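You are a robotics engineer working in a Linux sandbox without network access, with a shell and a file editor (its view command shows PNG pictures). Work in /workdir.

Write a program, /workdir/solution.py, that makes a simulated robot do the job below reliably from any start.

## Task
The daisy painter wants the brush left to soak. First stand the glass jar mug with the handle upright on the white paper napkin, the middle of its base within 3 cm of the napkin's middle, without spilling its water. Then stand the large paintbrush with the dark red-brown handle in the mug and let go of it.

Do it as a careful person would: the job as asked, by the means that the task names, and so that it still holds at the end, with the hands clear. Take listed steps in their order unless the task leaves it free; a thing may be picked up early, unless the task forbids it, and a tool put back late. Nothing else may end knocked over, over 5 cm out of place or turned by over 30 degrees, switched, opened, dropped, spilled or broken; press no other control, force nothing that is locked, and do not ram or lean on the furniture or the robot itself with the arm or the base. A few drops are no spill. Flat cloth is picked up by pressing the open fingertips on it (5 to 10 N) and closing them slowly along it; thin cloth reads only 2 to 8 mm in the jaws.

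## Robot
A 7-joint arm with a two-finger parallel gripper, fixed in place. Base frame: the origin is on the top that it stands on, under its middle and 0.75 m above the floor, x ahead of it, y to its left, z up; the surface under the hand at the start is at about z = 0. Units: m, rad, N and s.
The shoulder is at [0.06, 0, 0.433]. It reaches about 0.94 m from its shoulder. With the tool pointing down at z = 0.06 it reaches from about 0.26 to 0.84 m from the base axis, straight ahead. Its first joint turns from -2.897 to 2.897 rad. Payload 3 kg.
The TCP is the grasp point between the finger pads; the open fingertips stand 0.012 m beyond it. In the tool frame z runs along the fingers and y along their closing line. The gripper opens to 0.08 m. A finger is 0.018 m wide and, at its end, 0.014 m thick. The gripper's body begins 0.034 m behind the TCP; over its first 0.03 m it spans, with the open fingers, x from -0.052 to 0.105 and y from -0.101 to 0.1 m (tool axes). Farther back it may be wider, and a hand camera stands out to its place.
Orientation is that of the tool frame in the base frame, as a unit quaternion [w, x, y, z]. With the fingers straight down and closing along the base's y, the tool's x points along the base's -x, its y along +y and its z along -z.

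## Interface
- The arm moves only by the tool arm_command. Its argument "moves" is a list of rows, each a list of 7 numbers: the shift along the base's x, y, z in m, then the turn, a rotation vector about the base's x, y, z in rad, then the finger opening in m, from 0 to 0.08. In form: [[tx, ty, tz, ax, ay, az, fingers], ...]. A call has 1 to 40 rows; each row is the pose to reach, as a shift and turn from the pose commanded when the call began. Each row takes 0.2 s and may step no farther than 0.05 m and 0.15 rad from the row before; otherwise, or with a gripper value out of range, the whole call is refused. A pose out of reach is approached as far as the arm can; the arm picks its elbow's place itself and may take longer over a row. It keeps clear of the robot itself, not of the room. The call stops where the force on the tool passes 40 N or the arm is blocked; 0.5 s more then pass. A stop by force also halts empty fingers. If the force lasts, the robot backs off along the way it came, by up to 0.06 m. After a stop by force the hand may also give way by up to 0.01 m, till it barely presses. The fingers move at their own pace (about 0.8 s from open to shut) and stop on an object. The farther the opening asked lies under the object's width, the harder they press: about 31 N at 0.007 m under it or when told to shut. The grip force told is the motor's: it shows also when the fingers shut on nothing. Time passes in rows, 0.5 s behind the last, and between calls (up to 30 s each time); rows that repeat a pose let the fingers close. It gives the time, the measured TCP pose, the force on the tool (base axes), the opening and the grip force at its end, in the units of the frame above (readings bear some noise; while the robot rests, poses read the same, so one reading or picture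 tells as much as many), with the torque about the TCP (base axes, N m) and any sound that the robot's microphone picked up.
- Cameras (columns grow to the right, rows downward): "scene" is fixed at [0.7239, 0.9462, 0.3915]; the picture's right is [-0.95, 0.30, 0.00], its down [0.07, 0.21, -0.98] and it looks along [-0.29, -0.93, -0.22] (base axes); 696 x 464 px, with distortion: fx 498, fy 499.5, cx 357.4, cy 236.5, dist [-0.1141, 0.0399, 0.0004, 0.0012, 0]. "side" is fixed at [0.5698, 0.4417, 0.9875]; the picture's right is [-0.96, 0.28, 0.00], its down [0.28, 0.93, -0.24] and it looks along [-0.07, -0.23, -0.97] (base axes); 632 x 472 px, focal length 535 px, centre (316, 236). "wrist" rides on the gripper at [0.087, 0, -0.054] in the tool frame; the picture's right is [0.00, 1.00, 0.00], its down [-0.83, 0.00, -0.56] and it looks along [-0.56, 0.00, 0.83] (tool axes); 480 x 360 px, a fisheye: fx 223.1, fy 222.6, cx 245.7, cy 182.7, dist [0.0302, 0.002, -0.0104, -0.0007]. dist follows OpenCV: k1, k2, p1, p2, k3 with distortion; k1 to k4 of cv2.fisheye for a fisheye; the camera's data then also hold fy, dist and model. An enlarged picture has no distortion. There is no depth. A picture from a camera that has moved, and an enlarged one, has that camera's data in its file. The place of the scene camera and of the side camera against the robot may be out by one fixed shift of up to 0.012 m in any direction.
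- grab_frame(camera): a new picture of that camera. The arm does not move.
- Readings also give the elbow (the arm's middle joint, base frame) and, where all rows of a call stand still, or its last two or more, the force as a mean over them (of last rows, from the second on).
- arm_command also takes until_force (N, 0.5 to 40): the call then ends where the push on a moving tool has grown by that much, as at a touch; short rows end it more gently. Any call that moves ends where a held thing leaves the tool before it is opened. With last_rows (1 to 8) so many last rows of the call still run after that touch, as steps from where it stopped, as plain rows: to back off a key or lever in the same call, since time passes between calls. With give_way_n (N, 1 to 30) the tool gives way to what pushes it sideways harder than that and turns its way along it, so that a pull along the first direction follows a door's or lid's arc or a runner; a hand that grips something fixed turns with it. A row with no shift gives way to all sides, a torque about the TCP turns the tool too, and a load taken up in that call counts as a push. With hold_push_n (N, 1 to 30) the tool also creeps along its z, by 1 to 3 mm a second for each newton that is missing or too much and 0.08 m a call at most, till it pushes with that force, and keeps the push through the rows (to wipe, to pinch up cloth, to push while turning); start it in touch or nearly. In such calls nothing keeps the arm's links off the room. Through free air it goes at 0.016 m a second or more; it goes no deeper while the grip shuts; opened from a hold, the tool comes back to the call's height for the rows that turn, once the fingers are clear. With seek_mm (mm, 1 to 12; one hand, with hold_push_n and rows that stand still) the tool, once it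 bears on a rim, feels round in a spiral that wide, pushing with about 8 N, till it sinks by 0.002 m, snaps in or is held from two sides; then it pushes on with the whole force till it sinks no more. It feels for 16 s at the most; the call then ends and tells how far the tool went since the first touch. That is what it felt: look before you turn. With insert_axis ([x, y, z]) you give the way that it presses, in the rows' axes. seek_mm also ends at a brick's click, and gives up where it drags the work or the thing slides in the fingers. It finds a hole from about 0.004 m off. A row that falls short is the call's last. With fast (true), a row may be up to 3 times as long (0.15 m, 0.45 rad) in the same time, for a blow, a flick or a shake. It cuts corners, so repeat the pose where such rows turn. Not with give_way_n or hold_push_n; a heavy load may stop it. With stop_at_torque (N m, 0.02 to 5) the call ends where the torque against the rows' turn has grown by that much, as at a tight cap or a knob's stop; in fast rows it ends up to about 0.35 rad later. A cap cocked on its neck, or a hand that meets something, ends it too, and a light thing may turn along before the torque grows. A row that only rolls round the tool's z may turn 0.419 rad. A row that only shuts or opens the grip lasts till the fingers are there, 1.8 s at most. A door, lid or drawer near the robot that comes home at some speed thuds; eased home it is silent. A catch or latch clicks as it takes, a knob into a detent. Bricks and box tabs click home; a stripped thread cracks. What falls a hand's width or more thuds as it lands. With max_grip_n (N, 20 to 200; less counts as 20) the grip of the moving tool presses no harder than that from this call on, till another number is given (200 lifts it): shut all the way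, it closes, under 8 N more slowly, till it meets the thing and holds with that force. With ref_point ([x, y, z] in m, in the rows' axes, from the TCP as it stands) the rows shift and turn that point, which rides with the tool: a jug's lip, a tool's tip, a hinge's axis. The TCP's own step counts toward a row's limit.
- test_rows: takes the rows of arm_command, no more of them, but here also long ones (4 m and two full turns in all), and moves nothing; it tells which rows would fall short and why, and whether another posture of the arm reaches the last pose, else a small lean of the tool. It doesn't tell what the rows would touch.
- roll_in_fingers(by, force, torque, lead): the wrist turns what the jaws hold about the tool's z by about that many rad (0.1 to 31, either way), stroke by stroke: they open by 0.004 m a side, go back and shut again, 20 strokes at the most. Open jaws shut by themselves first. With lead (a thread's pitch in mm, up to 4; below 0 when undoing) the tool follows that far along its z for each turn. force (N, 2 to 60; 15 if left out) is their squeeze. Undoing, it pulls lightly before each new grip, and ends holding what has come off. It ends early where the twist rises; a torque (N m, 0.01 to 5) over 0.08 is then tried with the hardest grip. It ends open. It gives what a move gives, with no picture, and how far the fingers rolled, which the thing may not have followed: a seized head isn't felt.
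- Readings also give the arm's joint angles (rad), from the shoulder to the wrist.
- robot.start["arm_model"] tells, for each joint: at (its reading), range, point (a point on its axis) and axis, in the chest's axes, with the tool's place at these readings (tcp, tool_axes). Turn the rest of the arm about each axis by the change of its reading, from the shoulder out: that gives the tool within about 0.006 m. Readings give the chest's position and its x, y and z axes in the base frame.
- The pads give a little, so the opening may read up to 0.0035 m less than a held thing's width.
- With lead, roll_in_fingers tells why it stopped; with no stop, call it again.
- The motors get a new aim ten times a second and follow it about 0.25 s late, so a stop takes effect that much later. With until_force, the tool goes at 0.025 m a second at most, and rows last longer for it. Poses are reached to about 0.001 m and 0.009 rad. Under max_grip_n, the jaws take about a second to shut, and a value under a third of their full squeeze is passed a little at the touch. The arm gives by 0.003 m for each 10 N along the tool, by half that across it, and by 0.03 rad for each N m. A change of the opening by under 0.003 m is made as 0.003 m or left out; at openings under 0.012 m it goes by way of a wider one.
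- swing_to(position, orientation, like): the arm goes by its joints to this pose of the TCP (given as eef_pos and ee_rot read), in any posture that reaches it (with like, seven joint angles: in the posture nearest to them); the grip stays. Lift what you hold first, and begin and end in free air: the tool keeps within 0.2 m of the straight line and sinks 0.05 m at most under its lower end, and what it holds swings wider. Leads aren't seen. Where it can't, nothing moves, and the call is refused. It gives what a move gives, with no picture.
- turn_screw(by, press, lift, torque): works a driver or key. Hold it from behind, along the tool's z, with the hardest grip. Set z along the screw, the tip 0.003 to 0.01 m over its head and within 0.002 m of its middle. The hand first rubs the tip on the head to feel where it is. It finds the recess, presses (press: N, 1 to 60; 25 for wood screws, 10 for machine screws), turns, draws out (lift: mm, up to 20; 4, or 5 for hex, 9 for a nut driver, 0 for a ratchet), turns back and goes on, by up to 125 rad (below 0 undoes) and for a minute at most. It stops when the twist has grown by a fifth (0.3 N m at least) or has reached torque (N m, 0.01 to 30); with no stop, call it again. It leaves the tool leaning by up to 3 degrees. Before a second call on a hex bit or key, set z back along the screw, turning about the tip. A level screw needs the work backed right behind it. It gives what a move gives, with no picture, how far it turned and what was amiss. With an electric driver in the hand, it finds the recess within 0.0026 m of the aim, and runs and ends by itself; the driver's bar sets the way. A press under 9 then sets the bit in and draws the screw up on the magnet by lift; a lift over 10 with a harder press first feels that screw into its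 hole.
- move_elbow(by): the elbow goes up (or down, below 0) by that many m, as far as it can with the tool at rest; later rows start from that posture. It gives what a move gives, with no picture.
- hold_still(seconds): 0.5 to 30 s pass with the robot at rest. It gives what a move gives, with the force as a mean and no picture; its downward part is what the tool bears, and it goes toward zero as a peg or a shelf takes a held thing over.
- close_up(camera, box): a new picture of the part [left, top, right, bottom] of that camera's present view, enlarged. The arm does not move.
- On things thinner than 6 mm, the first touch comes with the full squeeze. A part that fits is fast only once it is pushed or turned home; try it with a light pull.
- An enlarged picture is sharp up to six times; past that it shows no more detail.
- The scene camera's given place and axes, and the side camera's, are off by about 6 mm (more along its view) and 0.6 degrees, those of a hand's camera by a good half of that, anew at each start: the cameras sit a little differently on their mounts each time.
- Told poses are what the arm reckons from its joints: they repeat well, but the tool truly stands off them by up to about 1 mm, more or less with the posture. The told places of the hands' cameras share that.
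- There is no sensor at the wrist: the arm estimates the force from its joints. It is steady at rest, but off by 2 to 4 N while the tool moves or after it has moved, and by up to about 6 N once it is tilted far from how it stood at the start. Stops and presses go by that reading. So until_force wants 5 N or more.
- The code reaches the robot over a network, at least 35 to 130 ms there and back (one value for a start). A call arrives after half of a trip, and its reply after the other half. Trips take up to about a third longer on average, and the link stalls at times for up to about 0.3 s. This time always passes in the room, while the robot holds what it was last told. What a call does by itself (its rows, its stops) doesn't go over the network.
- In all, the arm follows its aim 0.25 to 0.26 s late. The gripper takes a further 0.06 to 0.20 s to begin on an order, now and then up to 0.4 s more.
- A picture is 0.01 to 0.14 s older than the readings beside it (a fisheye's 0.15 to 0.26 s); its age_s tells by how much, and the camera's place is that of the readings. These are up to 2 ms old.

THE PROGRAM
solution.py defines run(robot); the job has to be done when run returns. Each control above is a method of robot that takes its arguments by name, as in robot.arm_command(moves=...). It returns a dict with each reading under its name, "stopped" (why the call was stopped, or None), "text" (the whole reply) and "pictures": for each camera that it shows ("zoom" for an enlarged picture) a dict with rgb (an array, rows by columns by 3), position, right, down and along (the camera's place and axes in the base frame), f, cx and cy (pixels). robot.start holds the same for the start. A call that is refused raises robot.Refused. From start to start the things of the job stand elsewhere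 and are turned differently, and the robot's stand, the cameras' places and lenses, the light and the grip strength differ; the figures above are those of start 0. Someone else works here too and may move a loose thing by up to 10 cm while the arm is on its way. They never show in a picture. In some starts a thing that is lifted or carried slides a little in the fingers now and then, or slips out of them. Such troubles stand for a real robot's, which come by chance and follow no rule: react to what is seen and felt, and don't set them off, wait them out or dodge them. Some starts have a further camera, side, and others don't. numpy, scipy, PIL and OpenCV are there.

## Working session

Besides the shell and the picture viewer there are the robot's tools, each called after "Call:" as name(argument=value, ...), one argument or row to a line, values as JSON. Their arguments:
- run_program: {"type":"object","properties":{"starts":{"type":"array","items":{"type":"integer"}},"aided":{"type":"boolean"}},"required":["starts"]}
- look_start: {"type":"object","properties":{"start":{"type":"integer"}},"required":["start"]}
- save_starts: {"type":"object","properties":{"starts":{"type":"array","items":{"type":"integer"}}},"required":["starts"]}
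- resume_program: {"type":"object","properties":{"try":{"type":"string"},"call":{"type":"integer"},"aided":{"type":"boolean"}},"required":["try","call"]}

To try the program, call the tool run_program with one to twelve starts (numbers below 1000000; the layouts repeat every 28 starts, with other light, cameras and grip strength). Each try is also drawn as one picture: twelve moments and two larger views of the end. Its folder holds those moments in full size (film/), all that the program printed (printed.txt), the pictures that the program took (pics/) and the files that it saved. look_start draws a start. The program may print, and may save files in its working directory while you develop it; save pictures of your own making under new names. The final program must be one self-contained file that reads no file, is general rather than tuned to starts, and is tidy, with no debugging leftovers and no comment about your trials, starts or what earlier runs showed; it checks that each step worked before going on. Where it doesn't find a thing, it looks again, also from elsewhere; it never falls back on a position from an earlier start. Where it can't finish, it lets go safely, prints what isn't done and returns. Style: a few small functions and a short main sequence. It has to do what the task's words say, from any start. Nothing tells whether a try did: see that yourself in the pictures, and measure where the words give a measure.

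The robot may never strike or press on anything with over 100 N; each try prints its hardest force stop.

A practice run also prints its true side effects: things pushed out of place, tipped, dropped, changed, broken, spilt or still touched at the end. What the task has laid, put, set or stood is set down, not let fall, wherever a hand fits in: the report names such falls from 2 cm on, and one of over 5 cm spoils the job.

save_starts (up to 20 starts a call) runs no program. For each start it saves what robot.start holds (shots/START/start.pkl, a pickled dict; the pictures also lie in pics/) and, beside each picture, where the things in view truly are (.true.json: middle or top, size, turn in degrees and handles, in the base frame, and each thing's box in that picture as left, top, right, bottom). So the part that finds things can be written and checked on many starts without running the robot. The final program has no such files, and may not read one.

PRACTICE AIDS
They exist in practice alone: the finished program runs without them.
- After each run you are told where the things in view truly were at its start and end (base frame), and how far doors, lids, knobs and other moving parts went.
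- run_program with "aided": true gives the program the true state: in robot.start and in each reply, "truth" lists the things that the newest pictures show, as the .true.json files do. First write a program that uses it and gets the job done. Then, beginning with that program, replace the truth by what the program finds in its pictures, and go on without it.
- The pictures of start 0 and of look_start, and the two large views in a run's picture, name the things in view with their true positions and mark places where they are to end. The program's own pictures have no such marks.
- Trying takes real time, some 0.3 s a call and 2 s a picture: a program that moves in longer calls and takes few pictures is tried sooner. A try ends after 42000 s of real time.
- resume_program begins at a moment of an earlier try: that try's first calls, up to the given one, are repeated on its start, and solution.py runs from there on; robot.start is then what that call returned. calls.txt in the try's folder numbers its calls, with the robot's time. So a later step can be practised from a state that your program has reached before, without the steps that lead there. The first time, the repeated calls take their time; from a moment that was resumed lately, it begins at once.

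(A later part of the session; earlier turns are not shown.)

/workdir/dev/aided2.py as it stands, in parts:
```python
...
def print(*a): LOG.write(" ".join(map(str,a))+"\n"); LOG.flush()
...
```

Call:
run_program(
  starts=[112,113,114,115,116,117,118,119,120,121,122,123],
)

```text
start 112: the program ran to its end; ended at 465 s after 296 calls; force stops 0; side effects: spilled 3 ml or g; something was spilt; picture: runs/032_start112/film.png
truly, at the start (base frame, m): glass jar mug middle [0.57, 0.466, 0.059], turned -135.0 degrees; paper napkin middle [0.684, 0.112, 0.003], its own corners [[0.681, 0.175, 0.0], [0.68, 0.175, 0.001], [0.679, 0.17, 0.015], [0.685, 0.17, 0.012]], 24% lying open; large round paintbrush middle [0.417, 0.154, 0.005], turned 43.0 degrees; lid middle [0.665, -0.141, 0.063], turned -150.0 degrees; gamboge paint pan middle [0.481, 0.025, 0.007], turned -135.0 degrees; deep yellow paint pan middle [0.492, 0.036, 0.007], turned -135.0 degrees; yellow orange paint pan middle [0.466, 0.01, 0.007], turned -135.0 degrees; mid yellow paint pan middle [0.507, 0.051, 0.007], turned -135.0 degrees; orange paint pan middle [0.454, -0.002, 0.007], turned -135.0 degrees; paint box lid middle [0.549, -0.032, 0.002], turned to 180.0 degrees (shut 0.0, open 180.0); lemon yellow paint pan middle [0.519, 0.063, 0.007], turned -135.0 degrees; madder paint pan middle [0.467, 0.039, 0.007], turned -135.0 degrees; carmine paint pan middle [0.478, 0.051, 0.007], turned -135.0 degrees; maroon paint pan middle [0.452, 0.024, 0.007], turned -134.0 degrees; crimson paint pan middle [0.493, 0.066, 0.007], turned -135.0 degrees; red orange paint pan middle [0.439, -0.017, 0.007], turned -136.0 degrees
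truly, at the end (base frame, m): glass jar mug middle [0.669, 0.096, 0.062], turned -131.0 degrees; paper napkin middle [0.682, 0.111, 0.003], its own corners [[0.68, 0.173, 0.013], [0.68, 0.172, 0.013], [0.677, 0.169, 0.017], [0.683, 0.168, 0.016]], 24% lying open; large round paintbrush middle [0.691, 0.098, 0.111], turned 144.0 degrees; long sponge strip middle [0.523, 0.141, 0.007]; deep violet paint pan middle [0.517, 0.118, 0.007], turned -134.0 degrees; emerald paint pan middle [0.501, 0.133, 0.007], turned -45.0 degrees; scarlet paint pan middle [0.531, 0.104, 0.007], turned -135.0 degrees; short sponge piece middle [0.554, 0.111, 0.007]; red ochre paint pan middle [0.49, 0.145, 0.007], turned -45.0 degrees; violet paint pan middle [0.505, 0.106, 0.007], turned -135.0 degrees; viridian paint pan middle [0.487, 0.119, 0.007], turned -45.0 degrees; bright red paint pan middle [0.52, 0.092, 0.007], turned -135.0 degrees; white paint pan middle [0.546, 0.089, 0.007], turned -135.0 degrees; burnt sienna paint pan middle [0.475, 0.13, 0.007], turned -46.0 degrees; pan tray middle [0.525, 0.098, 0.007], turned -135.0 degrees; flesh tint paint pan middle [0.534, 0.078, 0.007], turned -134.0 degrees
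truly, parts that move: paint box lid turns from 0 (shut) to 180 (open) degrees: 180 at the start, 180 to 180 on the way, 180 at the end

start 113: the program ran to its end; ended at 202 s after 120 calls; force stops 1, the hardest at 40 N; side effects: something was spilt; picture: runs/032_start113/film.png
truly, at the start (base frame, m): glass jar mug middle [0.409, 0.401, 0.059], turned -135.0 degrees; paper napkin middle [0.613, 0.041, 0.003], its own corners [[0.61, 0.104, 0.0], [0.609, 0.104, 0.001], [0.609, 0.099, 0.015], [0.615, 0.099, 0.012]], 24% lying open; large round paintbrush middle [0.347, 0.084, 0.005], turned 43.0 degrees; daisy painting middle [0.548, 0.167, 0.011], its own corners [[0.565, 0.291, 0.011], [0.425, 0.141, 0.011], [0.531, 0.042, 0.011], [0.672, 0.192, 0.011]], 100% lying open; sketchbook middle [0.546, 0.165, 0.007], turned -133.0 degrees; long sponge strip middle [0.453, 0.07, 0.007]; red ochre paint pan middle [0.419, 0.074, 0.007], turned -45.0 degrees; emerald paint pan middle [0.431, 0.062, 0.007], turned -45.0 degrees; burnt sienna paint pan middle [0.405, 0.06, 0.007], turned -46.0 degrees; deep violet paint pan middle [0.446, 0.047, 0.007], turned -134.0 degrees; viridian paint pan middle [0.416, 0.048, 0.007], turned -45.0 degrees; pan tray middle [0.41, 0.054, 0.007], turned -45.0 degrees; short sponge piece middle [0.483, 0.04, 0.007]; violet paint pan middle [0.435, 0.036, 0.007], turned -135.0 degrees; scarlet paint pan middle [0.461, 0.033, 0.007], turned -135.0 degrees; raw sienna paint pan middle [0.39, 0.045, 0.007], turned -46.0 degrees
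truly, at the end (base frame, m): glass jar mug middle [0.605, 0.025, 0.063], turned -128.0 degrees; paper napkin middle [0.61, 0.042, 0.003], its own corners [[0.604, 0.105, 0.0], [0.605, 0.103, 0.003], [0.602, 0.1, 0.018], [0.608, 0.099, 0.016]], 24% lying open; large round paintbrush middle [0.628, 0.029, 0.111], turned 138.0 degrees; long sponge strip middle [0.453, 0.07, 0.007]; short sponge piece middle [0.483, 0.04, 0.007]; deep violet paint pan middle [0.446, 0.047, 0.007], turned -134.0 degrees; scarlet paint pan middle [0.461, 0.033, 0.007], turned -135.0 degrees; emerald paint pan middle [0.431, 0.062, 0.007], turned -45.0 degrees; white paint pan middle [0.475, 0.019, 0.007], turned -135.0 degrees; red ochre paint pan middle [0.419, 0.074, 0.007], turned -45.0 degrees; violet paint pan middle [0.435, 0.036, 0.007], turned -135.0 degrees; bright red paint pan middle [0.449, 0.021, 0.007], turned -135.0 degrees; pan tray middle [0.455, 0.027, 0.007], turned -135.0 degrees; viridian paint pan middle [0.416, 0.048, 0.007], turned -45.0 degrees; daisy painting middle [0.548, 0.167, 0.011], its own corners [[0.565, 0.291, 0.011], [0.425, 0.141, 0.011], [0.531, 0.042, 0.011], [0.672, 0.192, 0.011]], 100% lying open; flesh tint paint pan middle [0.463, 0.007, 0.007], turned -134.0 degrees
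truly, parts that move: paint box lid turns from 0 (shut) to 180 (open) degrees: 180 at the start, 180 to 180 on the way, 180 at the end

start 114: the program ran to its end; ended at 150 s after 88 calls; force stops 0; side effects: none; picture: runs/032_start114/film.png
truly, at the start (base frame, m): glass jar mug middle [0.397, 0.067, 0.059], turned 0.0 degrees; paper napkin middle [0.437, 0.405, 0.003], its own corners [[0.395, 0.357, 0.0], [0.396, 0.357, 0.001], [0.4, 0.36, 0.015], [0.395, 0.365, 0.012]], 24% lying open; large round paintbrush middle [0.596, 0.186, 0.005], turned 178.0 degrees
truly, at the end (base frame, m): glass jar mug middle [0.452, 0.406, 0.063], turned 1.0 degrees; paper napkin middle [0.439, 0.404, 0.003], its own corners [[0.396, 0.357, 0.0], [0.397, 0.359, 0.001], [0.401, 0.36, 0.016], [0.398, 0.365, 0.015]], 24% lying open; large round paintbrush middle [0.452, 0.404, 0.111], turned 178.0 degrees; phone middle [0.285, 0.405, 0.005], turned 2.0 degrees; daisy painting middle [0.395, 0.27, 0.011], its own corners [[0.294, 0.194, 0.011], [0.5, 0.2, 0.011], [0.495, 0.346, 0.011], [0.29, 0.339, 0.011]], 100% lying open; sketchbook middle [0.397, 0.27, 0.007], turned 2.0 degrees; desk fan plug middle [0.28, 0.708, 0.13], turned 0.0 degrees; pencil middle [0.14, 0.25, 0.004], turned 82.0 degrees; short sponge piece middle [0.53, 0.313, 0.007]; long sponge strip middle [0.53, 0.27, 0.007]; white paint pan middle [0.551, 0.323, 0.007], turned 0.0 degrees; scarlet paint pan middle [0.551, 0.302, 0.007], turned 0.0 degrees; desk fan vanes middle [-0.068, 0.533, 0.265], turned to 0.0 degrees (shut 0.0, open 180.0); masking tape middle [0.14, 0.57, 0.013], turned 0.0 degrees; deep violet paint pan middle [0.551, 0.282, 0.007], turned 1.0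 degrees; pan tray middle [0.559, 0.302, 0.007], turned 0.0 degrees
truly, parts that move: desk fan vanes turns from 0 (shut) to 180 (open) degrees: 0 at the start, 0 to 0 on the way, 0 at the end

start 115: the program ran to its end; ended at 163 s after 98 calls; force stops 0; side effects: none; picture: runs/032_start115/film.png
truly, at the start (base frame, m): glass jar mug middle [0.563, 0.408, 0.059], turned -135.0 degrees; paper napkin middle [0.684, 0.112, 0.003], its own corners [[0.681, 0.175, 0.0], [0.68, 0.175, 0.001], [0.679, 0.17, 0.015], [0.685, 0.17, 0.012]], 24% lying open; large round paintbrush middle [0.417, 0.154, 0.005], turned 43.0 degrees; olive black paint pan middle [0.412, 0.044, 0.007], turned -46.0 degrees; blue black paint pan middle [0.426, 0.027, 0.007], turned -135.0 degrees; shadow green paint pan middle [0.398, 0.029, 0.007], turned -45.0 degrees; slate grey paint pan middle [0.411, 0.012, 0.007], turned -135.0 degrees; prussian blue paint pan middle [0.437, 0.038, 0.007], turned -135.0 degrees; warm black paint pan middle [0.4, 0.055, 0.007], turned -44.0 degrees; ivory black paint pan middle [0.386, 0.041, 0.007], turned -45.0 degrees; deep teal paint pan middle [0.428, 0.06, 0.007], turned -45.0 degrees; rose paint pan middle [0.44, 0.012, 0.007], turned -135.0 degrees; yellow ochre paint pan middle [0.383, 0.015, 0.007], turned -45.0 degrees; leaf green paint pan middle [0.399, 0.0, 0.007], turned -135.0 degrees; sepia paint pan middle [0.416, 0.071, 0.007], turned -44.0 degrees; mauve paint pan middle [0.425, -0.003, 0.007], turned -135.0 degrees
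truly, at the end (base frame, m): glass jar mug middle [0.671, 0.096, 0.062], turned -135.0 degrees; paper napkin middle [0.683, 0.107, 0.003], its own corners [[0.687, 0.17, 0.0], [0.688, 0.169, 0.001], [0.684, 0.166, 0.015], [0.69, 0.164, 0.014]], 24% lying open; large round paintbrush middle [0.693, 0.096, 0.111], turned 143.0 degrees; long sponge strip middle [0.523, 0.141, 0.007]; deep violet paint pan middle [0.517, 0.118, 0.007], turned -134.0 degrees; emerald paint pan middle [0.501, 0.133, 0.007], turned -45.0 degrees; scarlet paint pan middle [0.531, 0.104, 0.007], turned -135.0 degrees; short sponge piece middle [0.554, 0.111, 0.007]; red ochre paint pan middle [0.49, 0.145, 0.007], turned -45.0 degrees; violet paint pan middle [0.505, 0.106, 0.007], turned -135.0 degrees; bright red paint pan middle [0.52, 0.092, 0.007], turned -135.0 degrees; white paint pan middle [0.546, 0.089, 0.007], turned -135.0 degrees; viridian paint pan middle [0.487, 0.119, 0.007], turned -45.0 degrees; pan tray middle [0.525, 0.098, 0.007], turned -135.0 degrees; burnt sienna paint pan middle [0.475, 0.13, 0.007], turned -46.0 degrees; flesh tint paint pan middle [0.534, 0.078, 0.007], turned -134.0 degrees
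truly, parts that move: phone volume button slides from 0 (shut) to 1 (open) mm: -0 at the start, -0 to -0 on the way, -0 at the end; paint box lid turns from 0 (shut) to 180 (open) degrees: 180 at the start, 180 to 180 on the way, 180 at the end

start 116: the program ran to its end; ended at 147 s after 88 calls; force stops 0; side effects: none; picture: runs/032_start116/film.png
truly, at the start (base frame, m): glass jar mug middle [0.622, 0.041, 0.059], turned 0.0 degrees; paper napkin middle [0.437, 0.405, 0.003], its own corners [[0.395, 0.357, 0.0], [0.396, 0.357, 0.001], [0.4, 0.36, 0.015], [0.395, 0.365, 0.012]], 24% lying open; large round paintbrush middle [0.596, 0.186, 0.005], turned 178.0 degrees
truly, at the end (base frame, m): glass jar mug middle [0.457, 0.406, 0.062], turned 0.0 degrees; paper napkin middle [0.439, 0.404, 0.003], its own corners [[0.396, 0.357, 0.003], [0.396, 0.359, 0.004], [0.402, 0.359, 0.018], [0.398, 0.365, 0.017]], 24% lying open; large round paintbrush middle [0.458, 0.403, 0.11], turned 178.0 degrees; phone middle [0.285, 0.405, 0.005], turned 2.0 degrees; daisy painting middle [0.395, 0.27, 0.011], its own corners [[0.294, 0.194, 0.011], [0.5, 0.2, 0.011], [0.495, 0.346, 0.011], [0.29, 0.339, 0.011]], 100% lying open; sketchbook middle [0.397, 0.27, 0.007], turned 2.0 degrees; desk fan plug middle [0.28, 0.708, 0.13], turned 0.0 degrees; pencil middle [0.14, 0.25, 0.004], turned 82.0 degrees; short sponge piece middle [0.53, 0.313, 0.007]; long sponge strip middle [0.53, 0.27, 0.007]; white paint pan middle [0.551, 0.323, 0.007], turned 0.0 degrees; scarlet paint pan middle [0.551, 0.302, 0.007], turned 0.0 degrees; deep violet paint pan middle [0.551, 0.282, 0.007], turned 1.0 degrees; pan tray middle [0.559, 0.302,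 0.007], turned 0.0 degrees; flesh tint paint pan middle [0.567, 0.323, 0.007], turned 1.0 degrees; masking tape middle [0.14, 0.57, 0.013], turned 0.0 degrees
truly, parts that move: window handle turns from 0 (shut) to 90 (open) degrees: 0 at the start, 0 to 0 on the way, 0 at the end

start 117: the program ran to its end; ended at 218 s after 125 calls; force stops 0; side effects: none; picture: runs/032_start117/film.png
truly, at the start (base frame, m): glass jar mug middle [0.312, 0.425, 0.059], turned -135.0 degrees; paper napkin middle [0.613, 0.112, 0.003], its own corners [[0.61, 0.175, 0.0], [0.609, 0.175, 0.001], [0.609, 0.17, 0.015], [0.615, 0.17, 0.012]], 24% lying open; large round paintbrush middle [0.347, 0.155, 0.005], turned 43.0 degrees; long sponge strip middle [0.453, 0.141, 0.007]; red ochre paint pan middle [0.419, 0.145, 0.007], turned -45.0 degrees; emerald paint pan middle [0.431, 0.133, 0.007], turned -45.0 degrees; daisy painting middle [0.548, 0.237, 0.011], its own corners [[0.565, 0.362, 0.011], [0.425, 0.212, 0.011], [0.531, 0.112, 0.011], [0.672, 0.263, 0.011]], 100% lying open; deep violet paint pan middle [0.446, 0.118, 0.007], turned -134.0 degrees; burnt sienna paint pan middle [0.405, 0.13, 0.007], turned -46.0 degrees; viridian paint pan middle [0.416, 0.119, 0.007], turned -45.0 degrees; violet paint pan middle [0.435, 0.107, 0.007], turned -135.0 degrees; sketchbook middle [0.546, 0.235, 0.007], turned -133.0 degrees; short sponge piece middle [0.483, 0.111, 0.007]; scarlet paint pan middle [0.461, 0.104, 0.007], turned -135.0 degrees; pan tray middle [0.41, 0.124, 0.007], turned -45.0 degrees; raw sienna paint pan middle [0.39, 0.116, 0.007], turned -46.0 degrees
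truly, at the end (base frame, m): glass jar mug middle [0.597, 0.099, 0.062], turned -135.0 degrees; paper napkin middle [0.612, 0.112, 0.003], its own corners [[0.61, 0.175, 0.0], [0.611, 0.174, 0.002], [0.607, 0.17, 0.015], [0.613, 0.169, 0.014]], 24% lying open; large round paintbrush middle [0.621, 0.102, 0.111], turned 146.0 degrees; long sponge strip middle [0.454, 0.141, 0.007]; deep violet paint pan middle [0.447, 0.118, 0.007], turned -134.0 degrees; short sponge piece middle [0.484, 0.11, 0.007]; scarlet paint pan middle [0.462, 0.103, 0.007], turned -135.0 degrees; emerald paint pan middle [0.432, 0.133, 0.007], turned -45.0 degrees; red ochre paint pan middle [0.42, 0.144, 0.007], turned -45.0 degrees; violet paint pan middle [0.436, 0.106, 0.007], turned -135.0 degrees; white paint pan middle [0.476, 0.089, 0.007], turned -135.0 degrees; bright red paint pan middle [0.45, 0.092, 0.007], turned -134.0 degrees; viridian paint pan middle [0.417, 0.118, 0.007], turned -45.0 degrees; pan tray middle [0.456, 0.098, 0.007], turned -135.0 degrees; flesh tint paint pan middle [0.464, 0.077, 0.007], turned -134.0 degrees; burnt sienna paint pan middle [0.406, 0.13, 0.007], turned -45.0 degrees
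truly, parts that move: paint box lid turns from 0 (shut) to 180 (open) degrees: 180 at the start, 180 to 180 on the way, 180 at the end

start 118: the program ran to its end; ended at 143 s after 84 calls; force stops 0; side effects: none; picture: runs/032_start118/film.png
truly, at the start (base frame, m): glass jar mug middle [0.487, 0.108, 0.059], turned 0.0 degrees; paper napkin middle [0.437, 0.405, 0.003], its own corners [[0.395, 0.357, 0.0], [0.396, 0.357, 0.001], [0.4, 0.36, 0.015], [0.395, 0.365, 0.012]], 24% lying open; large round paintbrush middle [0.596, 0.186, 0.005], turned 178.0 degrees; red ochre paint pan middle [0.551, 0.244, 0.007], turned 90.0 degrees; burnt sienna paint pan middle [0.572, 0.244, 0.007], turned 89.0 degrees; emerald paint pan middle [0.551, 0.26, 0.007], turned 90.0 degrees; long sponge strip middle [0.53, 0.27, 0.007]; raw sienna paint pan middle [0.592, 0.244, 0.007], turned 89.0 degrees; pan tray middle [0.572, 0.252, 0.007], turned 90.0 degrees; daisy painting middle [0.395, 0.27, 0.011], its own corners [[0.294, 0.194, 0.011], [0.5, 0.2, 0.011], [0.495, 0.346, 0.011], [0.29, 0.339, 0.011]], 100% lying open; viridian paint pan middle [0.572, 0.26, 0.007], turned 90.0 degrees; sketchbook middle [0.397, 0.27, 0.007], turned 2.0 degrees; raw umber paint pan middle [0.615, 0.244, 0.007], turned 90.0 degrees; deep green paint pan middle [0.592, 0.26, 0.007], turned 90.0 degrees; deep violet paint pan middle [0.551, 0.282, 0.007], turned 1.0 degrees; violet paint pan middle [0.567, 0.282, 0.007], turned 0.0 degrees
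truly, at the end (base frame, m): glass jar mug middle [0.457, 0.405, 0.062], turned 0.0 degrees; paper napkin middle [0.438, 0.402, 0.003], its own corners [[0.397, 0.355, 0.0], [0.398, 0.357, 0.002], [0.403, 0.356, 0.017], [0.399, 0.362, 0.016]], 24% lying open; large round paintbrush middle [0.456, 0.4, 0.111], turned 178.0 degrees; phone middle [0.285, 0.405, 0.005], turned 2.0 degrees; daisy painting middle [0.395, 0.27, 0.011], its own corners [[0.294, 0.194, 0.011], [0.5, 0.2, 0.011], [0.495, 0.346, 0.011], [0.29, 0.339, 0.011]], 100% lying open; sketchbook middle [0.397, 0.27, 0.007], turned 2.0 degrees; pencil middle [0.14, 0.25, 0.004], turned 82.0 degrees; desk fan plug middle [0.28, 0.708, 0.13], turned 0.0 degrees; short sponge piece middle [0.53, 0.313, 0.007]; long sponge strip middle [0.53, 0.27, 0.007]; white paint pan middle [0.551, 0.323, 0.007], turned 0.0 degrees; scarlet paint pan middle [0.551, 0.302, 0.007], turned 0.0 degrees; deep violet paint pan middle [0.551, 0.282, 0.007], turned 1.0 degrees; pan tray middle [0.559, 0.302, 0.007], turned 0.0 degrees; flesh tint paint pan middle [0.567, 0.323, 0.007], turned 1.0 degrees; emerald paint pan middle [0.551, 0.26, 0.007], turned 90.0 degrees
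truly, parts that move: window handle turns from 0 (shut) to 90 (open) degrees: 0 at the start, 0 to 0 on the way, 0 at the end

start 119: the program ran to its end; ended at 155 s after 92 calls; force stops 0; side effects: none; picture: runs/032_start119/film.png
truly, at the start (base frame, m): glass jar mug middle [0.243, 0.355, 0.059], turned -135.0 degrees; paper napkin middle [0.684, 0.112, 0.003], its own corners [[0.681, 0.175, 0.0], [0.68, 0.175, 0.001], [0.679, 0.17, 0.015], [0.685, 0.17, 0.012]], 24% lying open; large round paintbrush middle [0.417, 0.154, 0.005], turned 43.0 degrees; red ochre paint pan middle [0.49, 0.145, 0.007], turned -45.0 degrees; burnt sienna paint pan middle [0.475, 0.13, 0.007], turned -46.0 degrees; daisy painting middle [0.619, 0.237, 0.011], its own corners [[0.636, 0.362, 0.011], [0.495, 0.212, 0.011], [0.602, 0.112, 0.011], [0.742, 0.262, 0.011]], 100% lying open; emerald paint pan middle [0.501, 0.133, 0.007], turned -45.0 degrees; raw sienna paint pan middle [0.461, 0.116, 0.007], turned -46.0 degrees; pan tray middle [0.481, 0.124, 0.007], turned -45.0 degrees; long sponge strip middle [0.523, 0.141, 0.007]; sketchbook middle [0.617, 0.235, 0.007], turned -133.0 degrees; viridian paint pan middle [0.487, 0.119, 0.007], turned -45.0 degrees; raw umber paint pan middle [0.445, 0.1, 0.007], turned -45.0 degrees; deep green paint pan middle [0.473, 0.104, 0.007], turned -45.0 degrees; deep violet paint pan middle [0.517, 0.118, 0.007], turned -134.0 degrees; burnt umber paint pan middle [0.431, 0.085, 0.007], turned -44.0 degrees
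truly, at the end (base frame, m): glass jar mug middle [0.673, 0.098, 0.063], turned -135.0 degrees; paper napkin middle [0.68, 0.113, 0.003], its own corners [[0.675, 0.176, 0.0], [0.676, 0.174, 0.003], [0.673, 0.171, 0.017], [0.679, 0.17, 0.015]], 24% lying open; large round paintbrush middle [0.697, 0.101, 0.111], turned 144.0 degrees; long sponge strip middle [0.523, 0.141, 0.007]; deep violet paint pan middle [0.517, 0.118, 0.007], turned -134.0 degrees; emerald paint pan middle [0.501, 0.133, 0.007], turned -45.0 degrees; scarlet paint pan middle [0.531, 0.104, 0.007], turned -135.0 degrees; short sponge piece middle [0.554, 0.111, 0.007]; red ochre paint pan middle [0.49, 0.145, 0.007], turned -45.0 degrees; violet paint pan middle [0.505, 0.106, 0.007], turned -135.0 degrees; white paint pan middle [0.546, 0.089, 0.007], turned -135.0 degrees; bright red paint pan middle [0.52, 0.092, 0.007], turned -135.0 degrees; viridian paint pan middle [0.487, 0.119, 0.007], turned -45.0 degrees; pan tray middle [0.525, 0.098, 0.007], turned -135.0 degrees; burnt sienna paint pan middle [0.475, 0.13, 0.007], turned -46.0 degrees; flesh tint paint pan middle [0.534, 0.078, 0.007], turned -134.0 degrees
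truly, parts that move: paint box lid turns from 0 (shut) to 180 (open) degrees: 180 at the start, 180 to 180 on the way, 180 at the end

start 120: the program ran to its end; ended at 213 s after 125 calls; force stops 0; side effects: none; picture: runs/032_start120/film.png
truly, at the start (base frame, m): glass jar mug middle [0.351, 0.376, 0.059], turned 45.0 degrees; paper napkin middle [0.023, 0.596, 0.003], its own corners [[0.027, 0.532, 0.0], [0.027, 0.532, 0.001], [0.028, 0.537, 0.015], [0.022, 0.538, 0.012]], 24% lying open; large round paintbrush middle [0.29, 0.553, 0.005], turned -137.0 degrees
truly, at the end (base frame, m): glass jar mug middle [0.036, 0.606, 0.062], turned 45.0 degrees; paper napkin middle [0.025, 0.596, 0.003], its own corners [[0.029, 0.532, 0.0], [0.028, 0.533, 0.001], [0.031, 0.537, 0.015], [0.025, 0.538, 0.013]], 23% lying open; large round paintbrush middle [0.036, 0.606, 0.11], turned -139.0 degrees; phone middle [-0.084, 0.488, 0.005], turned 47.0 degrees; daisy painting middle [0.088, 0.47, 0.011], its own corners [[0.071, 0.345, 0.011], [0.212, 0.495, 0.011], [0.105, 0.595, 0.011], [-0.035, 0.445, 0.011]], 100% lying open; sketchbook middle [0.09, 0.472, 0.007], turned 47.0 degrees; desk fan plug middle [-0.303, 0.699, 0.13], turned 45.0 degrees; pencil middle [-0.078, 0.276, 0.004], turned 127.0 degrees; short sponge piece middle [0.153, 0.597, 0.007]; long sponge strip middle [0.184, 0.566, 0.007]; white paint pan middle [0.162, 0.618, 0.007], turned 45.0 degrees; scarlet paint pan middle [0.176, 0.603, 0.007], turned 45.0 degrees; deep violet paint pan middle [0.19, 0.589, 0.007], turned 46.0 degrees; desk fan vanes middle [-0.424, 0.329, 0.265], turned to 0.0 degrees (shut 0.0, open 180.0); pan tray middle [0.182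, 0.609, 0.007], turned 45.0 degrees; masking tape middle [-0.304, 0.502, 0.013], turned 45.0 degrees
truly, parts that move: window handle turns from 0 (shut) to 90 (open) degrees: 0 at the start, 0 to 0 on the way, 0 at the end; desk fan vanes turns from 0 (shut) to 180 (open) degrees: 0 at the start, 0 to 0 on the way, 0 at the end

start 121: the program ran to its end; ended at 180 s after 108 calls; force stops 0; side effects: none; picture: runs/032_start121/film.png
truly, at the start (base frame, m): glass jar mug middle [0.654, 0.054, 0.059], turned 0.0 degrees; paper napkin middle [0.437, 0.405, 0.003], its own corners [[0.395, 0.357, 0.0], [0.396, 0.357, 0.001], [0.4, 0.36, 0.015], [0.395, 0.365, 0.012]], 24% lying open; large round paintbrush middle [0.596, 0.186, 0.005], turned 178.0 degrees; daisy painting middle [0.395, 0.27, 0.011], its own corners [[0.294, 0.194, 0.011], [0.5, 0.2, 0.011], [0.495, 0.346, 0.011], [0.29, 0.339, 0.011]], 100% lying open; sketchbook middle [0.397, 0.27, 0.007], turned 2.0 degrees; phone middle [0.285, 0.405, 0.005], turned 2.0 degrees; short sponge piece middle [0.53, 0.313, 0.007]; long sponge strip middle [0.53, 0.27, 0.007]; white paint pan middle [0.551, 0.323, 0.007], turned 0.0 degrees; scarlet paint pan middle [0.551, 0.302, 0.007], turned 0.0 degrees; deep violet paint pan middle [0.551, 0.282, 0.007], turned 1.0 degrees; flesh tint paint pan middle [0.567, 0.323, 0.007], turned 1.0 degrees; pan tray middle [0.559, 0.302, 0.007], turned 0.0 degrees; emerald paint pan middle [0.551, 0.26, 0.007], turned 90.0 degrees; bright red paint pan middle [0.567, 0.302, 0.007], turned 0.0 degrees; violet paint pan middle [0.567, 0.282, 0.007], turned 0.0 degrees
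truly, at the end (base frame, m): glass jar mug middle [0.457, 0.405, 0.062], turned -4.0 degrees; paper napkin middle [0.438, 0.404, 0.003], its own corners [[0.394, 0.358, 0.0], [0.395, 0.36, 0.002], [0.401, 0.36, 0.018], [0.397, 0.365, 0.017]], 24% lying open; large round paintbrush middle [0.457, 0.404, 0.11], turned 178.0 degrees; phone middle [0.285, 0.405, 0.005], turned 2.0 degrees; daisy painting middle [0.395, 0.27, 0.011], its own corners [[0.294, 0.194, 0.011], [0.5, 0.2, 0.011], [0.495, 0.346, 0.011], [0.29, 0.339, 0.011]], 100% lying open; sketchbook middle [0.397, 0.27, 0.007], turned 2.0 degrees; desk fan plug middle [0.28, 0.708, 0.13], turned 0.0 degrees; pencil middle [0.14, 0.25, 0.004], turned 82.0 degrees; short sponge piece middle [0.53, 0.313, 0.007]; long sponge strip middle [0.53, 0.27, 0.007]; white paint pan middle [0.551, 0.323, 0.007], turned 0.0 degrees; scarlet paint pan middle [0.551, 0.302, 0.007], turned 0.0 degrees; deep violet paint pan middle [0.551, 0.282, 0.007], turned 1.0 degrees; pan tray middle [0.559, 0.302, 0.007], turned 0.0 degrees; flesh tint paint pan middle [0.567, 0.323, 0.007], turned 1.0 degrees; desk fan vanes middle [-0.068, 0.533, 0.265], turned to 0.0 degrees (shut 0.0, open 180.0)
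truly, parts that move: window handle turns from 0 (shut) to 90 (open) degrees: 0 at the start, 0 to 0 on the way, 0 at the end; desk fan vanes turns from 0 (shut) to 180 (open) degrees: 0 at the start, 0 to 0 on the way, 0 at the end; desk fan speed dial turns from 0 (shut) to 120 (open) degrees: 0 at the start, 0 to 0 on the way, 0 at the end

start 122: the program ran to its end; ended at 151 s after 92 calls; force stops 0; side effects: none; picture: runs/032_start122/film.png
truly, at the start (base frame, m): glass jar mug middle [0.239, 0.35, 0.059], turned -135.0 degrees; paper napkin middle [0.684, 0.112, 0.003], its own corners [[0.68, 0.175, 0.0], [0.68, 0.175, 0.001], [0.679, 0.17, 0.015], [0.685, 0.17, 0.012]], 24% lying open; large round paintbrush middle [0.417, 0.155, 0.005], turned 43.0 degrees; red ochre paint pan middle [0.49, 0.145, 0.007], turned -45.0 degrees; burnt sienna paint pan middle [0.475, 0.13, 0.007], turned -46.0 degrees; raw sienna paint pan middle [0.461, 0.116, 0.007], turned -46.0 degrees; emerald paint pan middle [0.501, 0.133, 0.007], turned -45.0 degrees; viridian paint pan middle [0.487, 0.119, 0.007], turned -45.0 degrees; pan tray middle [0.481, 0.124, 0.007], turned -45.0 degrees; raw umber paint pan middle [0.445, 0.1, 0.007], turned -45.0 degrees; deep green paint pan middle [0.473, 0.104, 0.007], turned -45.0 degrees; long sponge strip middle [0.523, 0.141, 0.007]; deep violet paint pan middle [0.517, 0.118, 0.007], turned -134.0 degrees; sap green paint pan middle [0.457, 0.088, 0.007], turned -45.0 degrees; violet paint pan middle [0.505, 0.107, 0.007], turned -135.0 degrees; burnt umber paint pan middle [0.431, 0.086, 0.007], turned -44.0 degrees
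truly, at the end (base frame, m): glass jar mug middle [0.673, 0.099, 0.062], turned -132.0 degrees; paper napkin middle [0.682, 0.112, 0.003], its own corners [[0.68, 0.175, 0.0], [0.681, 0.174, 0.001], [0.677, 0.17, 0.015], [0.683, 0.169, 0.014]], 24% lying open; large round paintbrush middle [0.696, 0.102, 0.111], turned 144.0 degrees; long sponge strip middle [0.523, 0.141, 0.007]; deep violet paint pan middle [0.517, 0.118, 0.007], turned -134.0 degrees; emerald paint pan middle [0.501, 0.133, 0.007], turned -45.0 degrees; scarlet paint pan middle [0.531, 0.104, 0.007], turned -135.0 degrees; short sponge piece middle [0.554, 0.111, 0.007]; red ochre paint pan middle [0.49, 0.145, 0.007], turned -45.0 degrees; violet paint pan middle [0.505, 0.107, 0.007], turned -135.0 degrees; bright red paint pan middle [0.52, 0.092, 0.007], turned -135.0 degrees; viridian paint pan middle [0.487, 0.119, 0.007], turned -45.0 degrees; white paint pan middle [0.546, 0.089, 0.007], turned -135.0 degrees; burnt sienna paint pan middle [0.475, 0.13, 0.007], turned -46.0 degrees; pan tray middle [0.525, 0.098, 0.007], turned -135.0 degrees; flesh tint paint pan middle [0.534, 0.078, 0.007], turned -134.0 degrees
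truly, parts that move: paint box lid turns from 0 (shut) to 180 (open) degrees: 180 at the start, 180 to 180 on the way, 180 at the end

start 123: the program ran to its end; ended at 182 s after 106 calls; force stops 0; side effects: none; picture: runs/032_start123/film.png
truly, at the start (base frame, m): glass jar mug middle [0.447, -0.053, 0.059], turned 0.0 degrees; paper napkin middle [0.387, 0.405, 0.003], its own corners [[0.345, 0.357, 0.0], [0.346, 0.357, 0.001], [0.35, 0.36, 0.015], [0.345, 0.365, 0.012]], 24% lying open; large round paintbrush middle [0.546, 0.186, 0.005], turned 178.0 degrees; daisy painting middle [0.345, 0.27, 0.011], its own corners [[0.244, 0.194, 0.011], [0.45, 0.2, 0.011], [0.445, 0.346, 0.011], [0.24, 0.339, 0.011]], 100% lying open; sketchbook middle [0.347, 0.27, 0.007], turned 2.0 degrees; phone middle [0.235, 0.405, 0.005], turned 2.0 degrees; short sponge piece middle [0.48, 0.313, 0.007]
truly, at the end (base frame, m): glass jar mug middle [0.407, 0.405, 0.062], turned 0.0 degrees; paper napkin middle [0.388, 0.404, 0.003], its own corners [[0.345, 0.358, 0.0], [0.345, 0.36, 0.002], [0.351, 0.36, 0.017], [0.347, 0.365, 0.016]], 24% lying open; large round paintbrush middle [0.407, 0.403, 0.11], turned -177.0 degrees; phone middle [0.235, 0.405, 0.005], turned 2.0 degrees; daisy painting middle [0.345, 0.27, 0.011], its own corners [[0.244, 0.194, 0.011], [0.45, 0.2, 0.011], [0.445, 0.346, 0.011], [0.24, 0.339, 0.011]], 100% lying open; sketchbook middle [0.347, 0.27, 0.007], turned 2.0 degrees; short sponge piece middle [0.48, 0.313, 0.007]; desk fan plug middle [0.23, 0.708, 0.13], turned 0.0 degrees; pencil middle [0.09, 0.25, 0.004], turned 82.0 degrees; long sponge strip middle [0.48, 0.27, 0.007]; white paint pan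 middle [0.501, 0.323, 0.007], turned 0.0 degrees; scarlet paint pan middle [0.501, 0.302, 0.007], turned 0.0 degrees; deep violet paint pan middle [0.501, 0.282, 0.007], turned 1.0 degrees; pan tray middle [0.509, 0.302, 0.007], turned 0.0 degrees; flesh tint paint pan middle [0.517, 0.323, 0.007], turned 1.0 degrees; emerald paint pan middle [0.501, 0.26, 0.007], turned 90.0 degrees
truly, parts that move: window handle turns from 0 (shut) to 90 (open) degrees: 0 at the start, 0 to 0 on the way, 0 at the end; desk fan vanes turns from 0 (shut) to 180 (open) degrees: 0 at the start, 0 to 0 on the way, 0 at the end; desk fan speed dial turns from 0 (shut) to 120 (open) degrees: 0 at the start, 0 to 0 on the way, 0 at the end
```

```bash
cd /workdir; cat runs/032_*/printed.txt; for s in 112 113; do echo; echo $s; python3 - <<E
import glob,numpy as np,json
fs=sorted(glob.glob('runs/032_start$s/pics/*wrist.png'))
T=[l.split()[:2] for l in open('runs/032_start$s/calls.txt') if 'grab_frame' in l]
T=[['0','0']]+T
for f,t in zip(fs,T):
    j=json.load(open(f[:-4]+'.json')); print(f[-13:-10],'c'+t[0],t[1],*np.round(j['position'],3),end=' | ')
E
done
```

```text
112
000 c0 0 0.437 -0.012 0.399 | 004 c3 6.4 0.48 0.0 0.52 | 007 c6 10.5 0.689 0.11 0.37 | 011 c9 14.5 0.481 -0.0 0.52 | 013 c11 17.2 0.396 0.272 0.52 | 017 c14 21.4 0.581 0.475 0.37 | 021 c17 28.8 0.498 0.457 0.208 | 026 c21 36.0 0.498 0.456 0.162 | 027 c22 36.0 0.498 0.456 0.162 | 029 c24 37.6 0.498 0.456 0.184 | 037 c30 48.0 0.685 0.11 0.37 | 039 c32 50.8 0.592 0.445 0.37 | 043 c35 58.0 0.501 0.445 0.208 | 048 c39 65.0 0.502 0.445 0.164 | 049 c40 65.1 0.502 0.445 0.164 | 051 c42 66.7 0.501 0.446 0.185 | 054 c44 69.3 0.518 0.386 0.186 | 056 c46 72.0 0.535 0.326 0.186 | 059 c48 74.6 0.552 0.266 0.186 | 061 c50 77.2 0.569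 0.206 0.185 | 062 c51 77.3 0.569 0.206 0.185 | 065 c53 79.9 0.552 0.266 0.189 | 067 c55 82.5 0.535 0.325 0.19 | 070 c57 85.2 0.519 0.384 0.189 | 079 c64 99.5 0.686 0.11 0.37 | 081 c66 102.7 0.585 0.47 0.37 | 085 c69 110.1 0.502 0.447 0.207 | 090 c73 117.4 0.501 0.448 0.163 | 091 c74 117.4 0.501 0.448 0.163 | 093 c76 119.0 0.501 0.447 0.185 | 096 c78 121.7 0.518 0.387 0.185 | 098 c80 124.3 0.534 0.328 0.186 | 100 c82 126.9 0.552 0.267 0.185 | 103 c84 129.5 0.568 0.207 0.186 | 104 c85 129.6 0.568 0.207 0.186 | 106 c87 132.2 0.551 0.267 0.189 | 108 c89 134.8 0.534 0.328 0.189 | 111 c91 137.5 0.518 0.389 0.189 | 119 c98 151.3 0.684 0.109 0.37 | 122 c100 154.3 0.585 0.471 0.37 | 125 c103 161.7 0.502 0.447 0.208 | 130 c107 168.7 0.502 0.447 0.163 | 131 c108 168.7 0.502 0.447 0.163 | 133 c110 170.3 0.502 0.446 0.185 | 135 c112 172.9 0.519 0.387 0.184 | 138 c114 175.6 0.534 0.327 0.185 | 140 c116 178.2 0.553 0.268 0.185 | 142 c118 180.8 0.569 0.207 0.185 | 143 c119 180.9 0.569 0.208 0.185 | 145 c121 183.5 0.552 0.268 0.188 | 148 c123 186.1 0.536 0.327 0.189 | 150 c125 188.7 0.518 0.387 0.189 | 158 c132 203.1 0.686 0.111 0.37 | 160 c134 206.2 0.585 0.47 0.371 | 164 c137 213.6 0.504 0.448 0.207 | 168 c141 221.2 0.504 0.448 0.163 | 169 c142 221.3 0.504 0.448 0.163 | 171 c144 222.9 0.504 0.447 0.184 | 174 c146 225.5 0.521 0.387 0.185 | 176 c148 228.1 0.536 0.328 0.186 | 178 c150 230.8 0.553 0.268 0.184 | 180 c152 233.4 0.569 0.208 0.185 | 181 c153 233.4 0.569 0.208 0.185 | 183 c155 236.1 0.552 0.268 0.189 | 186 c157 238.7 0.537 0.328 0.19 | 188 c159 241.3 0.52 0.388 0.188 | 196 c166 255.4 0.685 0.109 0.369 | 198 c168 258.4 0.588 0.472 0.37 | 201 c171 265.8 0.502 0.447 0.207 | 206 c175 273.5 0.503 0.448 0.163 | 207 c176 273.5 0.503 0.447 0.163 | 209 c178 275.1 0.503 0.447 0.185 | 211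 c180 277.8 0.52 0.388 0.185 | 213 c182 280.4 0.536 0.328 0.185 | 215 c184 283.0 0.553 0.268 0.185 | 218 c186 285.6 0.569 0.208 0.185 | 219 c187 285.7 0.569 0.208 0.185 | 221 c189 288.3 0.552 0.268 0.19 | 223 c191 290.9 0.537 0.328 0.189 | 225 c193 293.5 0.519 0.388 0.189 | 233 c200 307.8 0.687 0.111 0.37 | 235 c202 310.9 0.586 0.47 0.37 | 239 c205 318.3 0.505 0.448 0.208 | 243 c209 326.1 0.505 0.448 0.163 | 244 c210 326.2 0.505 0.449 0.163 | 246 c212 327.8 0.505 0.448 0.185 | 248 c214 330.4 0.522 0.389 0.185 | 250 c216 333.0 0.537 0.328 0.186 | 253 c218 335.6 0.553 0.269 0.184 | 255 c220 338.2 0.569 0.209 0.186 | 256 c221 338.3 0.569 0.209 0.186 | 258 c223 340.9 0.584 0.147 0.19 | 267 c231 356.4 0.684 0.109 0.37 | 270 c234 360.4 0.48 0.0 0.52 | 273 c237 365.5 0.398 0.133 0.37 | 277 c241 373.1 0.284 0.033 0.094 | 288 c251 389.2 0.395 0.135 0.37 | 293 c255 396.8 0.307 0.09 0.095 | 302 c264 411.5 0.543 0.087 0.419 | 304 c266 412.9 0.612 0.098 0.42 | 307 c269 415.7 0.679 0.109 0.37 | 310 c271 418.6 0.38 0.156 0.371 | 314 c275 426.4 0.304 0.088 0.095 | 324 c284 444.2 0.672 0.028 0.453 | 325 c285 444.3 0.672 0.028 0.453 | 327 c287 447.3 0.662 0.124 0.397 | 337 c296 465.4 0.544 0.087 0.42 | 
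113
000 c0 0 0.368 0.178 0.431 | 004 c3 7.4 0.397 0.272 0.52 | 008 c6 12.5 0.618 0.041 0.37 | 011 c9 16.1 0.48 0.0 0.52 | 014 c11 18.8 0.396 0.272 0.52 | 017 c14 22.4 0.423 0.416 0.37 | 021 c17 29.6 0.344 0.373 0.207 | 027 c21 41.5 0.345 0.373 0.163 | 028 c22 41.6 0.345 0.373 0.163 | 030 c24 43.2 0.344 0.373 0.185 | 033 c26 45.8 0.372 0.32 0.185 | 041 c32 56.3 0.616 0.039 0.37 | 043 c34 59.2 0.476 0.309 0.371 | 047 c37 66.0 0.392 0.291 0.207 | 052 c41 73.1 0.392 0.29 0.163 | 053 c42 73.2 0.392 0.29 0.163 | 055 c44 74.8 0.392 0.291 0.185 | 058 c46 77.6 0.422 0.231 0.185 | 060 c48 80.4 0.452 0.172 0.185 | 063 c50 83.2 0.484 0.111 0.185 | 064 c51 83.3 0.484 0.111 0.185 | 066 c53 86.1 0.511 0.054 0.189 | 077 c61 101.8 0.617 0.037 0.37 | 080 c64 105.4 0.481 -0.0 0.52 | 084 c67 110.4 0.364 0.068 0.37 | 089 c71 117.8 0.229 -0.029 0.117 | 101 c81 134.2 0.364 0.072 0.37 | 106 c85 141.6 0.243 0.019 0.103 | 113 c91 150.8 0.618 0.038 0.37 | 116 c93 153.5 0.358 0.096 0.37 | 118 c95 155.3 0.364 0.148 0.37 | 123 c99 163.2 0.293 0.079 0.094 | 134 c108 180.5 0.602 -0.042 0.452 | 135 c109 180.5 0.602 -0.042 0.452 | 137 c111 183.6 0.597 0.056 0.395 | 148 c120 201.9 0.494 0.031 0.421 | 
```

View /workdir/runs/032_start112/film.png

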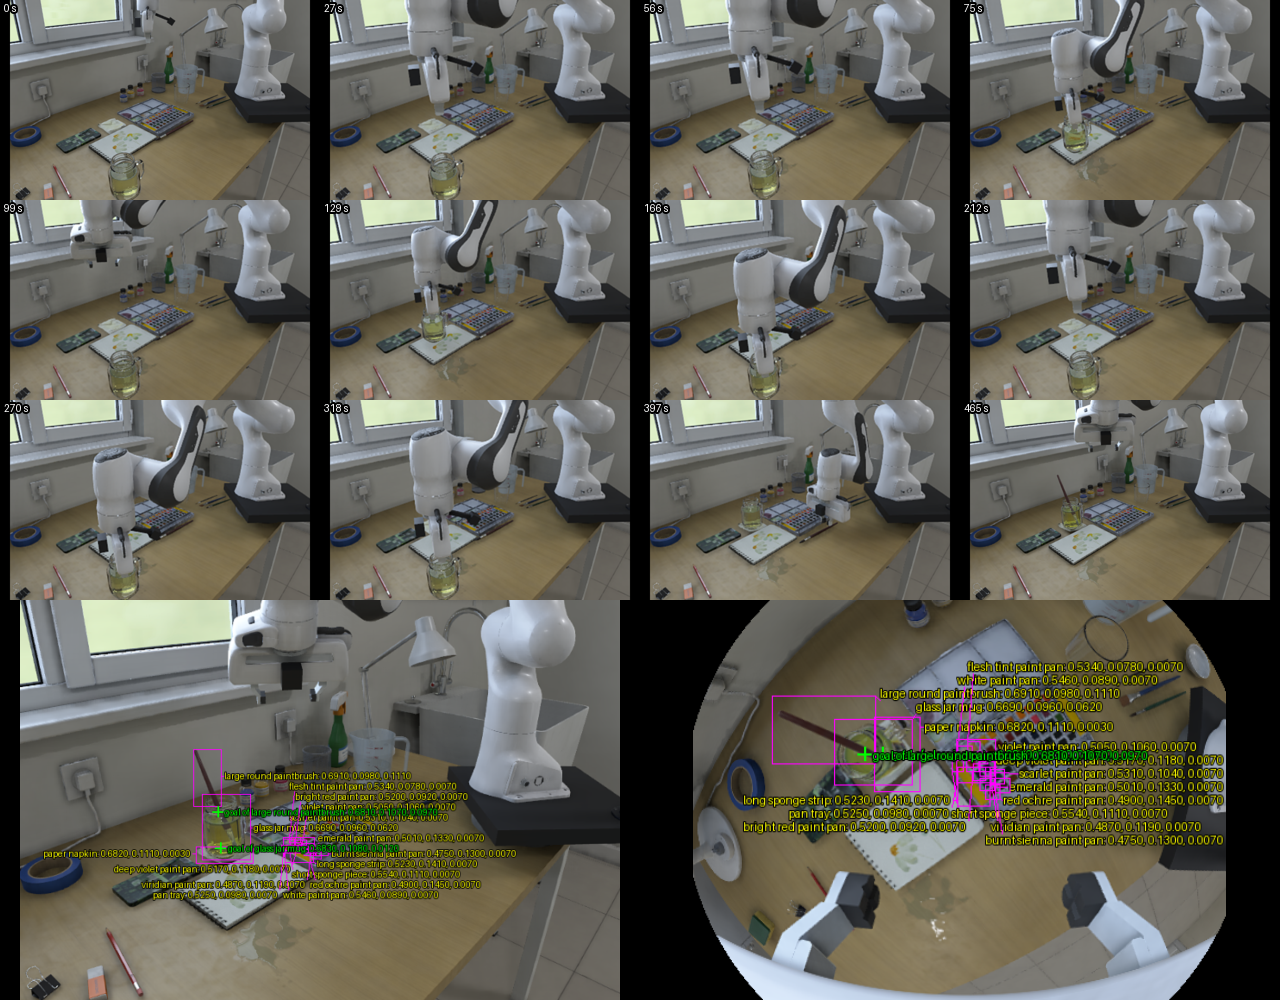

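View /workdir/runs/032_start113/film.png

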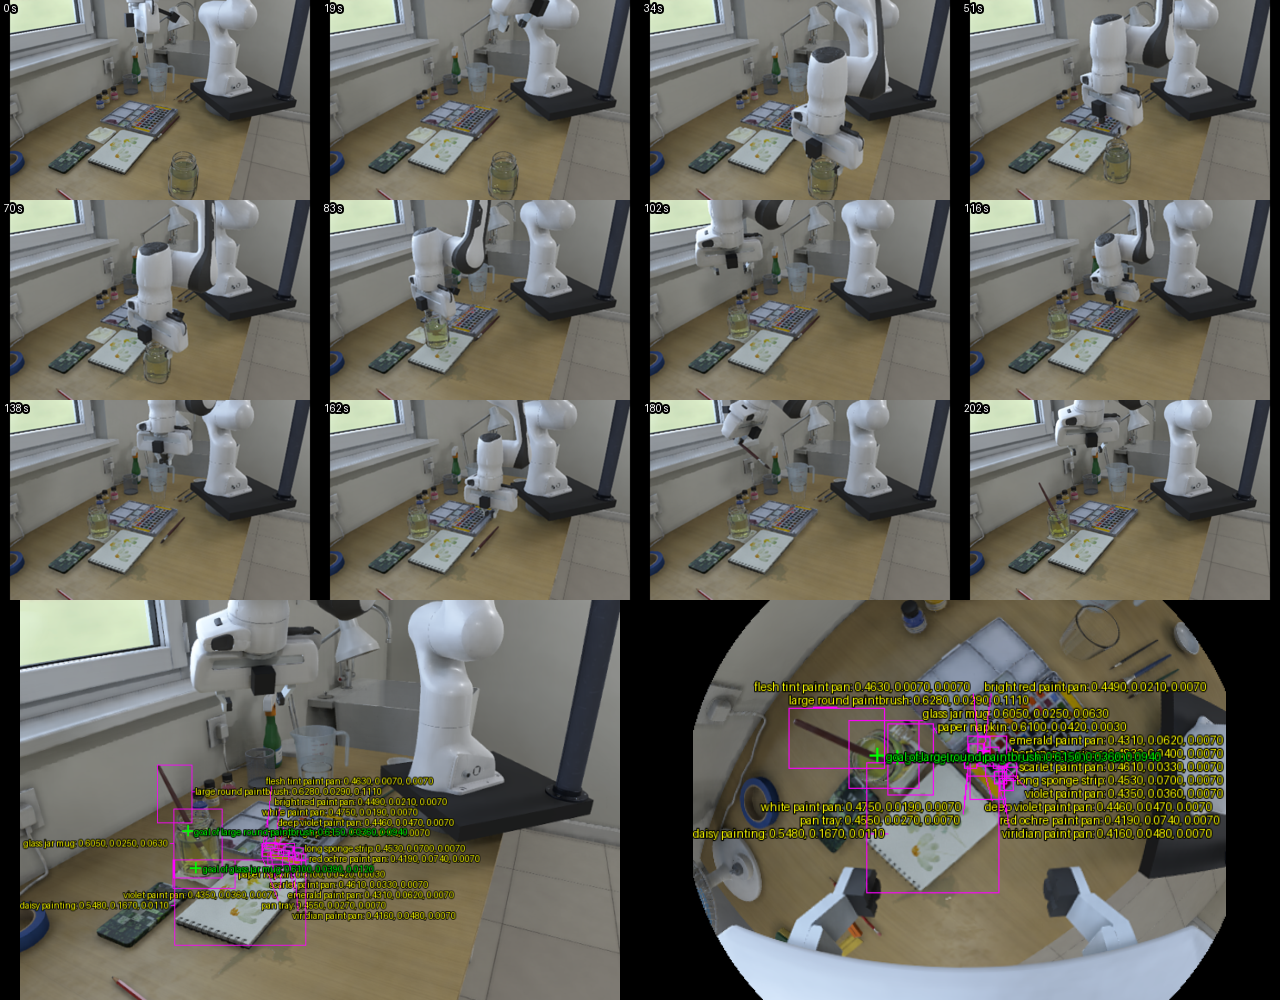

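```bash
cd /workdir; python3 - <<'E'
import cv2,numpy as np
ks=[(112,17),(112,29),(112,39),(112,43),(112,62),(112,104),(112,256),(112,37),(113,17),(113,33),(113,43),(113,47)]
ims=[]
for s,k in ks:
    im=cv2.imread(f'runs/032_start{s}/pics/{k:03d}_wrist.png'); cv2.putText(im,f'{s}:{k}',(5,20),0,0.7,(0,255,255),2); ims.append(im)
cv2.imwrite('dev/m.png',np.vstack([np.hstack(ims[i:i+4]) for i in range(0,12,4)]))
E
sed -n 17,32p runs/032_start112/calls.txt | tr '\n' '|'; echo; sed -n 17,34p runs/032_start113/calls.txt | tr '\n' '|'; ls runs/032_start112 runs/032_start112/film
```

```text
17 28.8 s grab_frame|18 33.0 s arm_command|19 35.0 s arm_command|20 35.9 s arm_command|21 36.0 s grab_frame|22 36.0 s grab_frame|23 37.6 s arm_command|24 37.6 s grab_frame|25 39.5 s arm_command|26 40.6 s arm_command|27 42.0 s arm_command|28 43.5 s arm_command|29 47.9 s arm_command|30 48.0 s grab_frame|31 50.8 s arm_command|32 50.8 s grab_frame|
17 29.6 s grab_frame|18 33.5 s arm_command|19 40.5 s arm_command|20 41.5 s arm_command|21 41.5 s grab_frame|22 41.6 s grab_frame|23 43.1 s arm_command|24 43.2 s grab_frame|25 45.8 s arm_command|26 45.8 s grab_frame|27 48.5 s arm_command|28 49.6 s arm_command|29 51.0 s arm_command|30 52.5 s arm_command|31 56.3 s arm_command|32 56.3 s grab_frame|33 59.1 s arm_command|34 59.2 s grab_frame|runs/032_start112:
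calls.txt
film
film.png
pics
printed.txt
solution.py

runs/032_start112/film:
00_0s.png
01_27s.png
02_56s.png
03_75s.png
04_99s.png
05_129s.png
06_166s.png
07_212s.png
08_270s.png
09_318s.png
10_397s.png
11_465s.png
```

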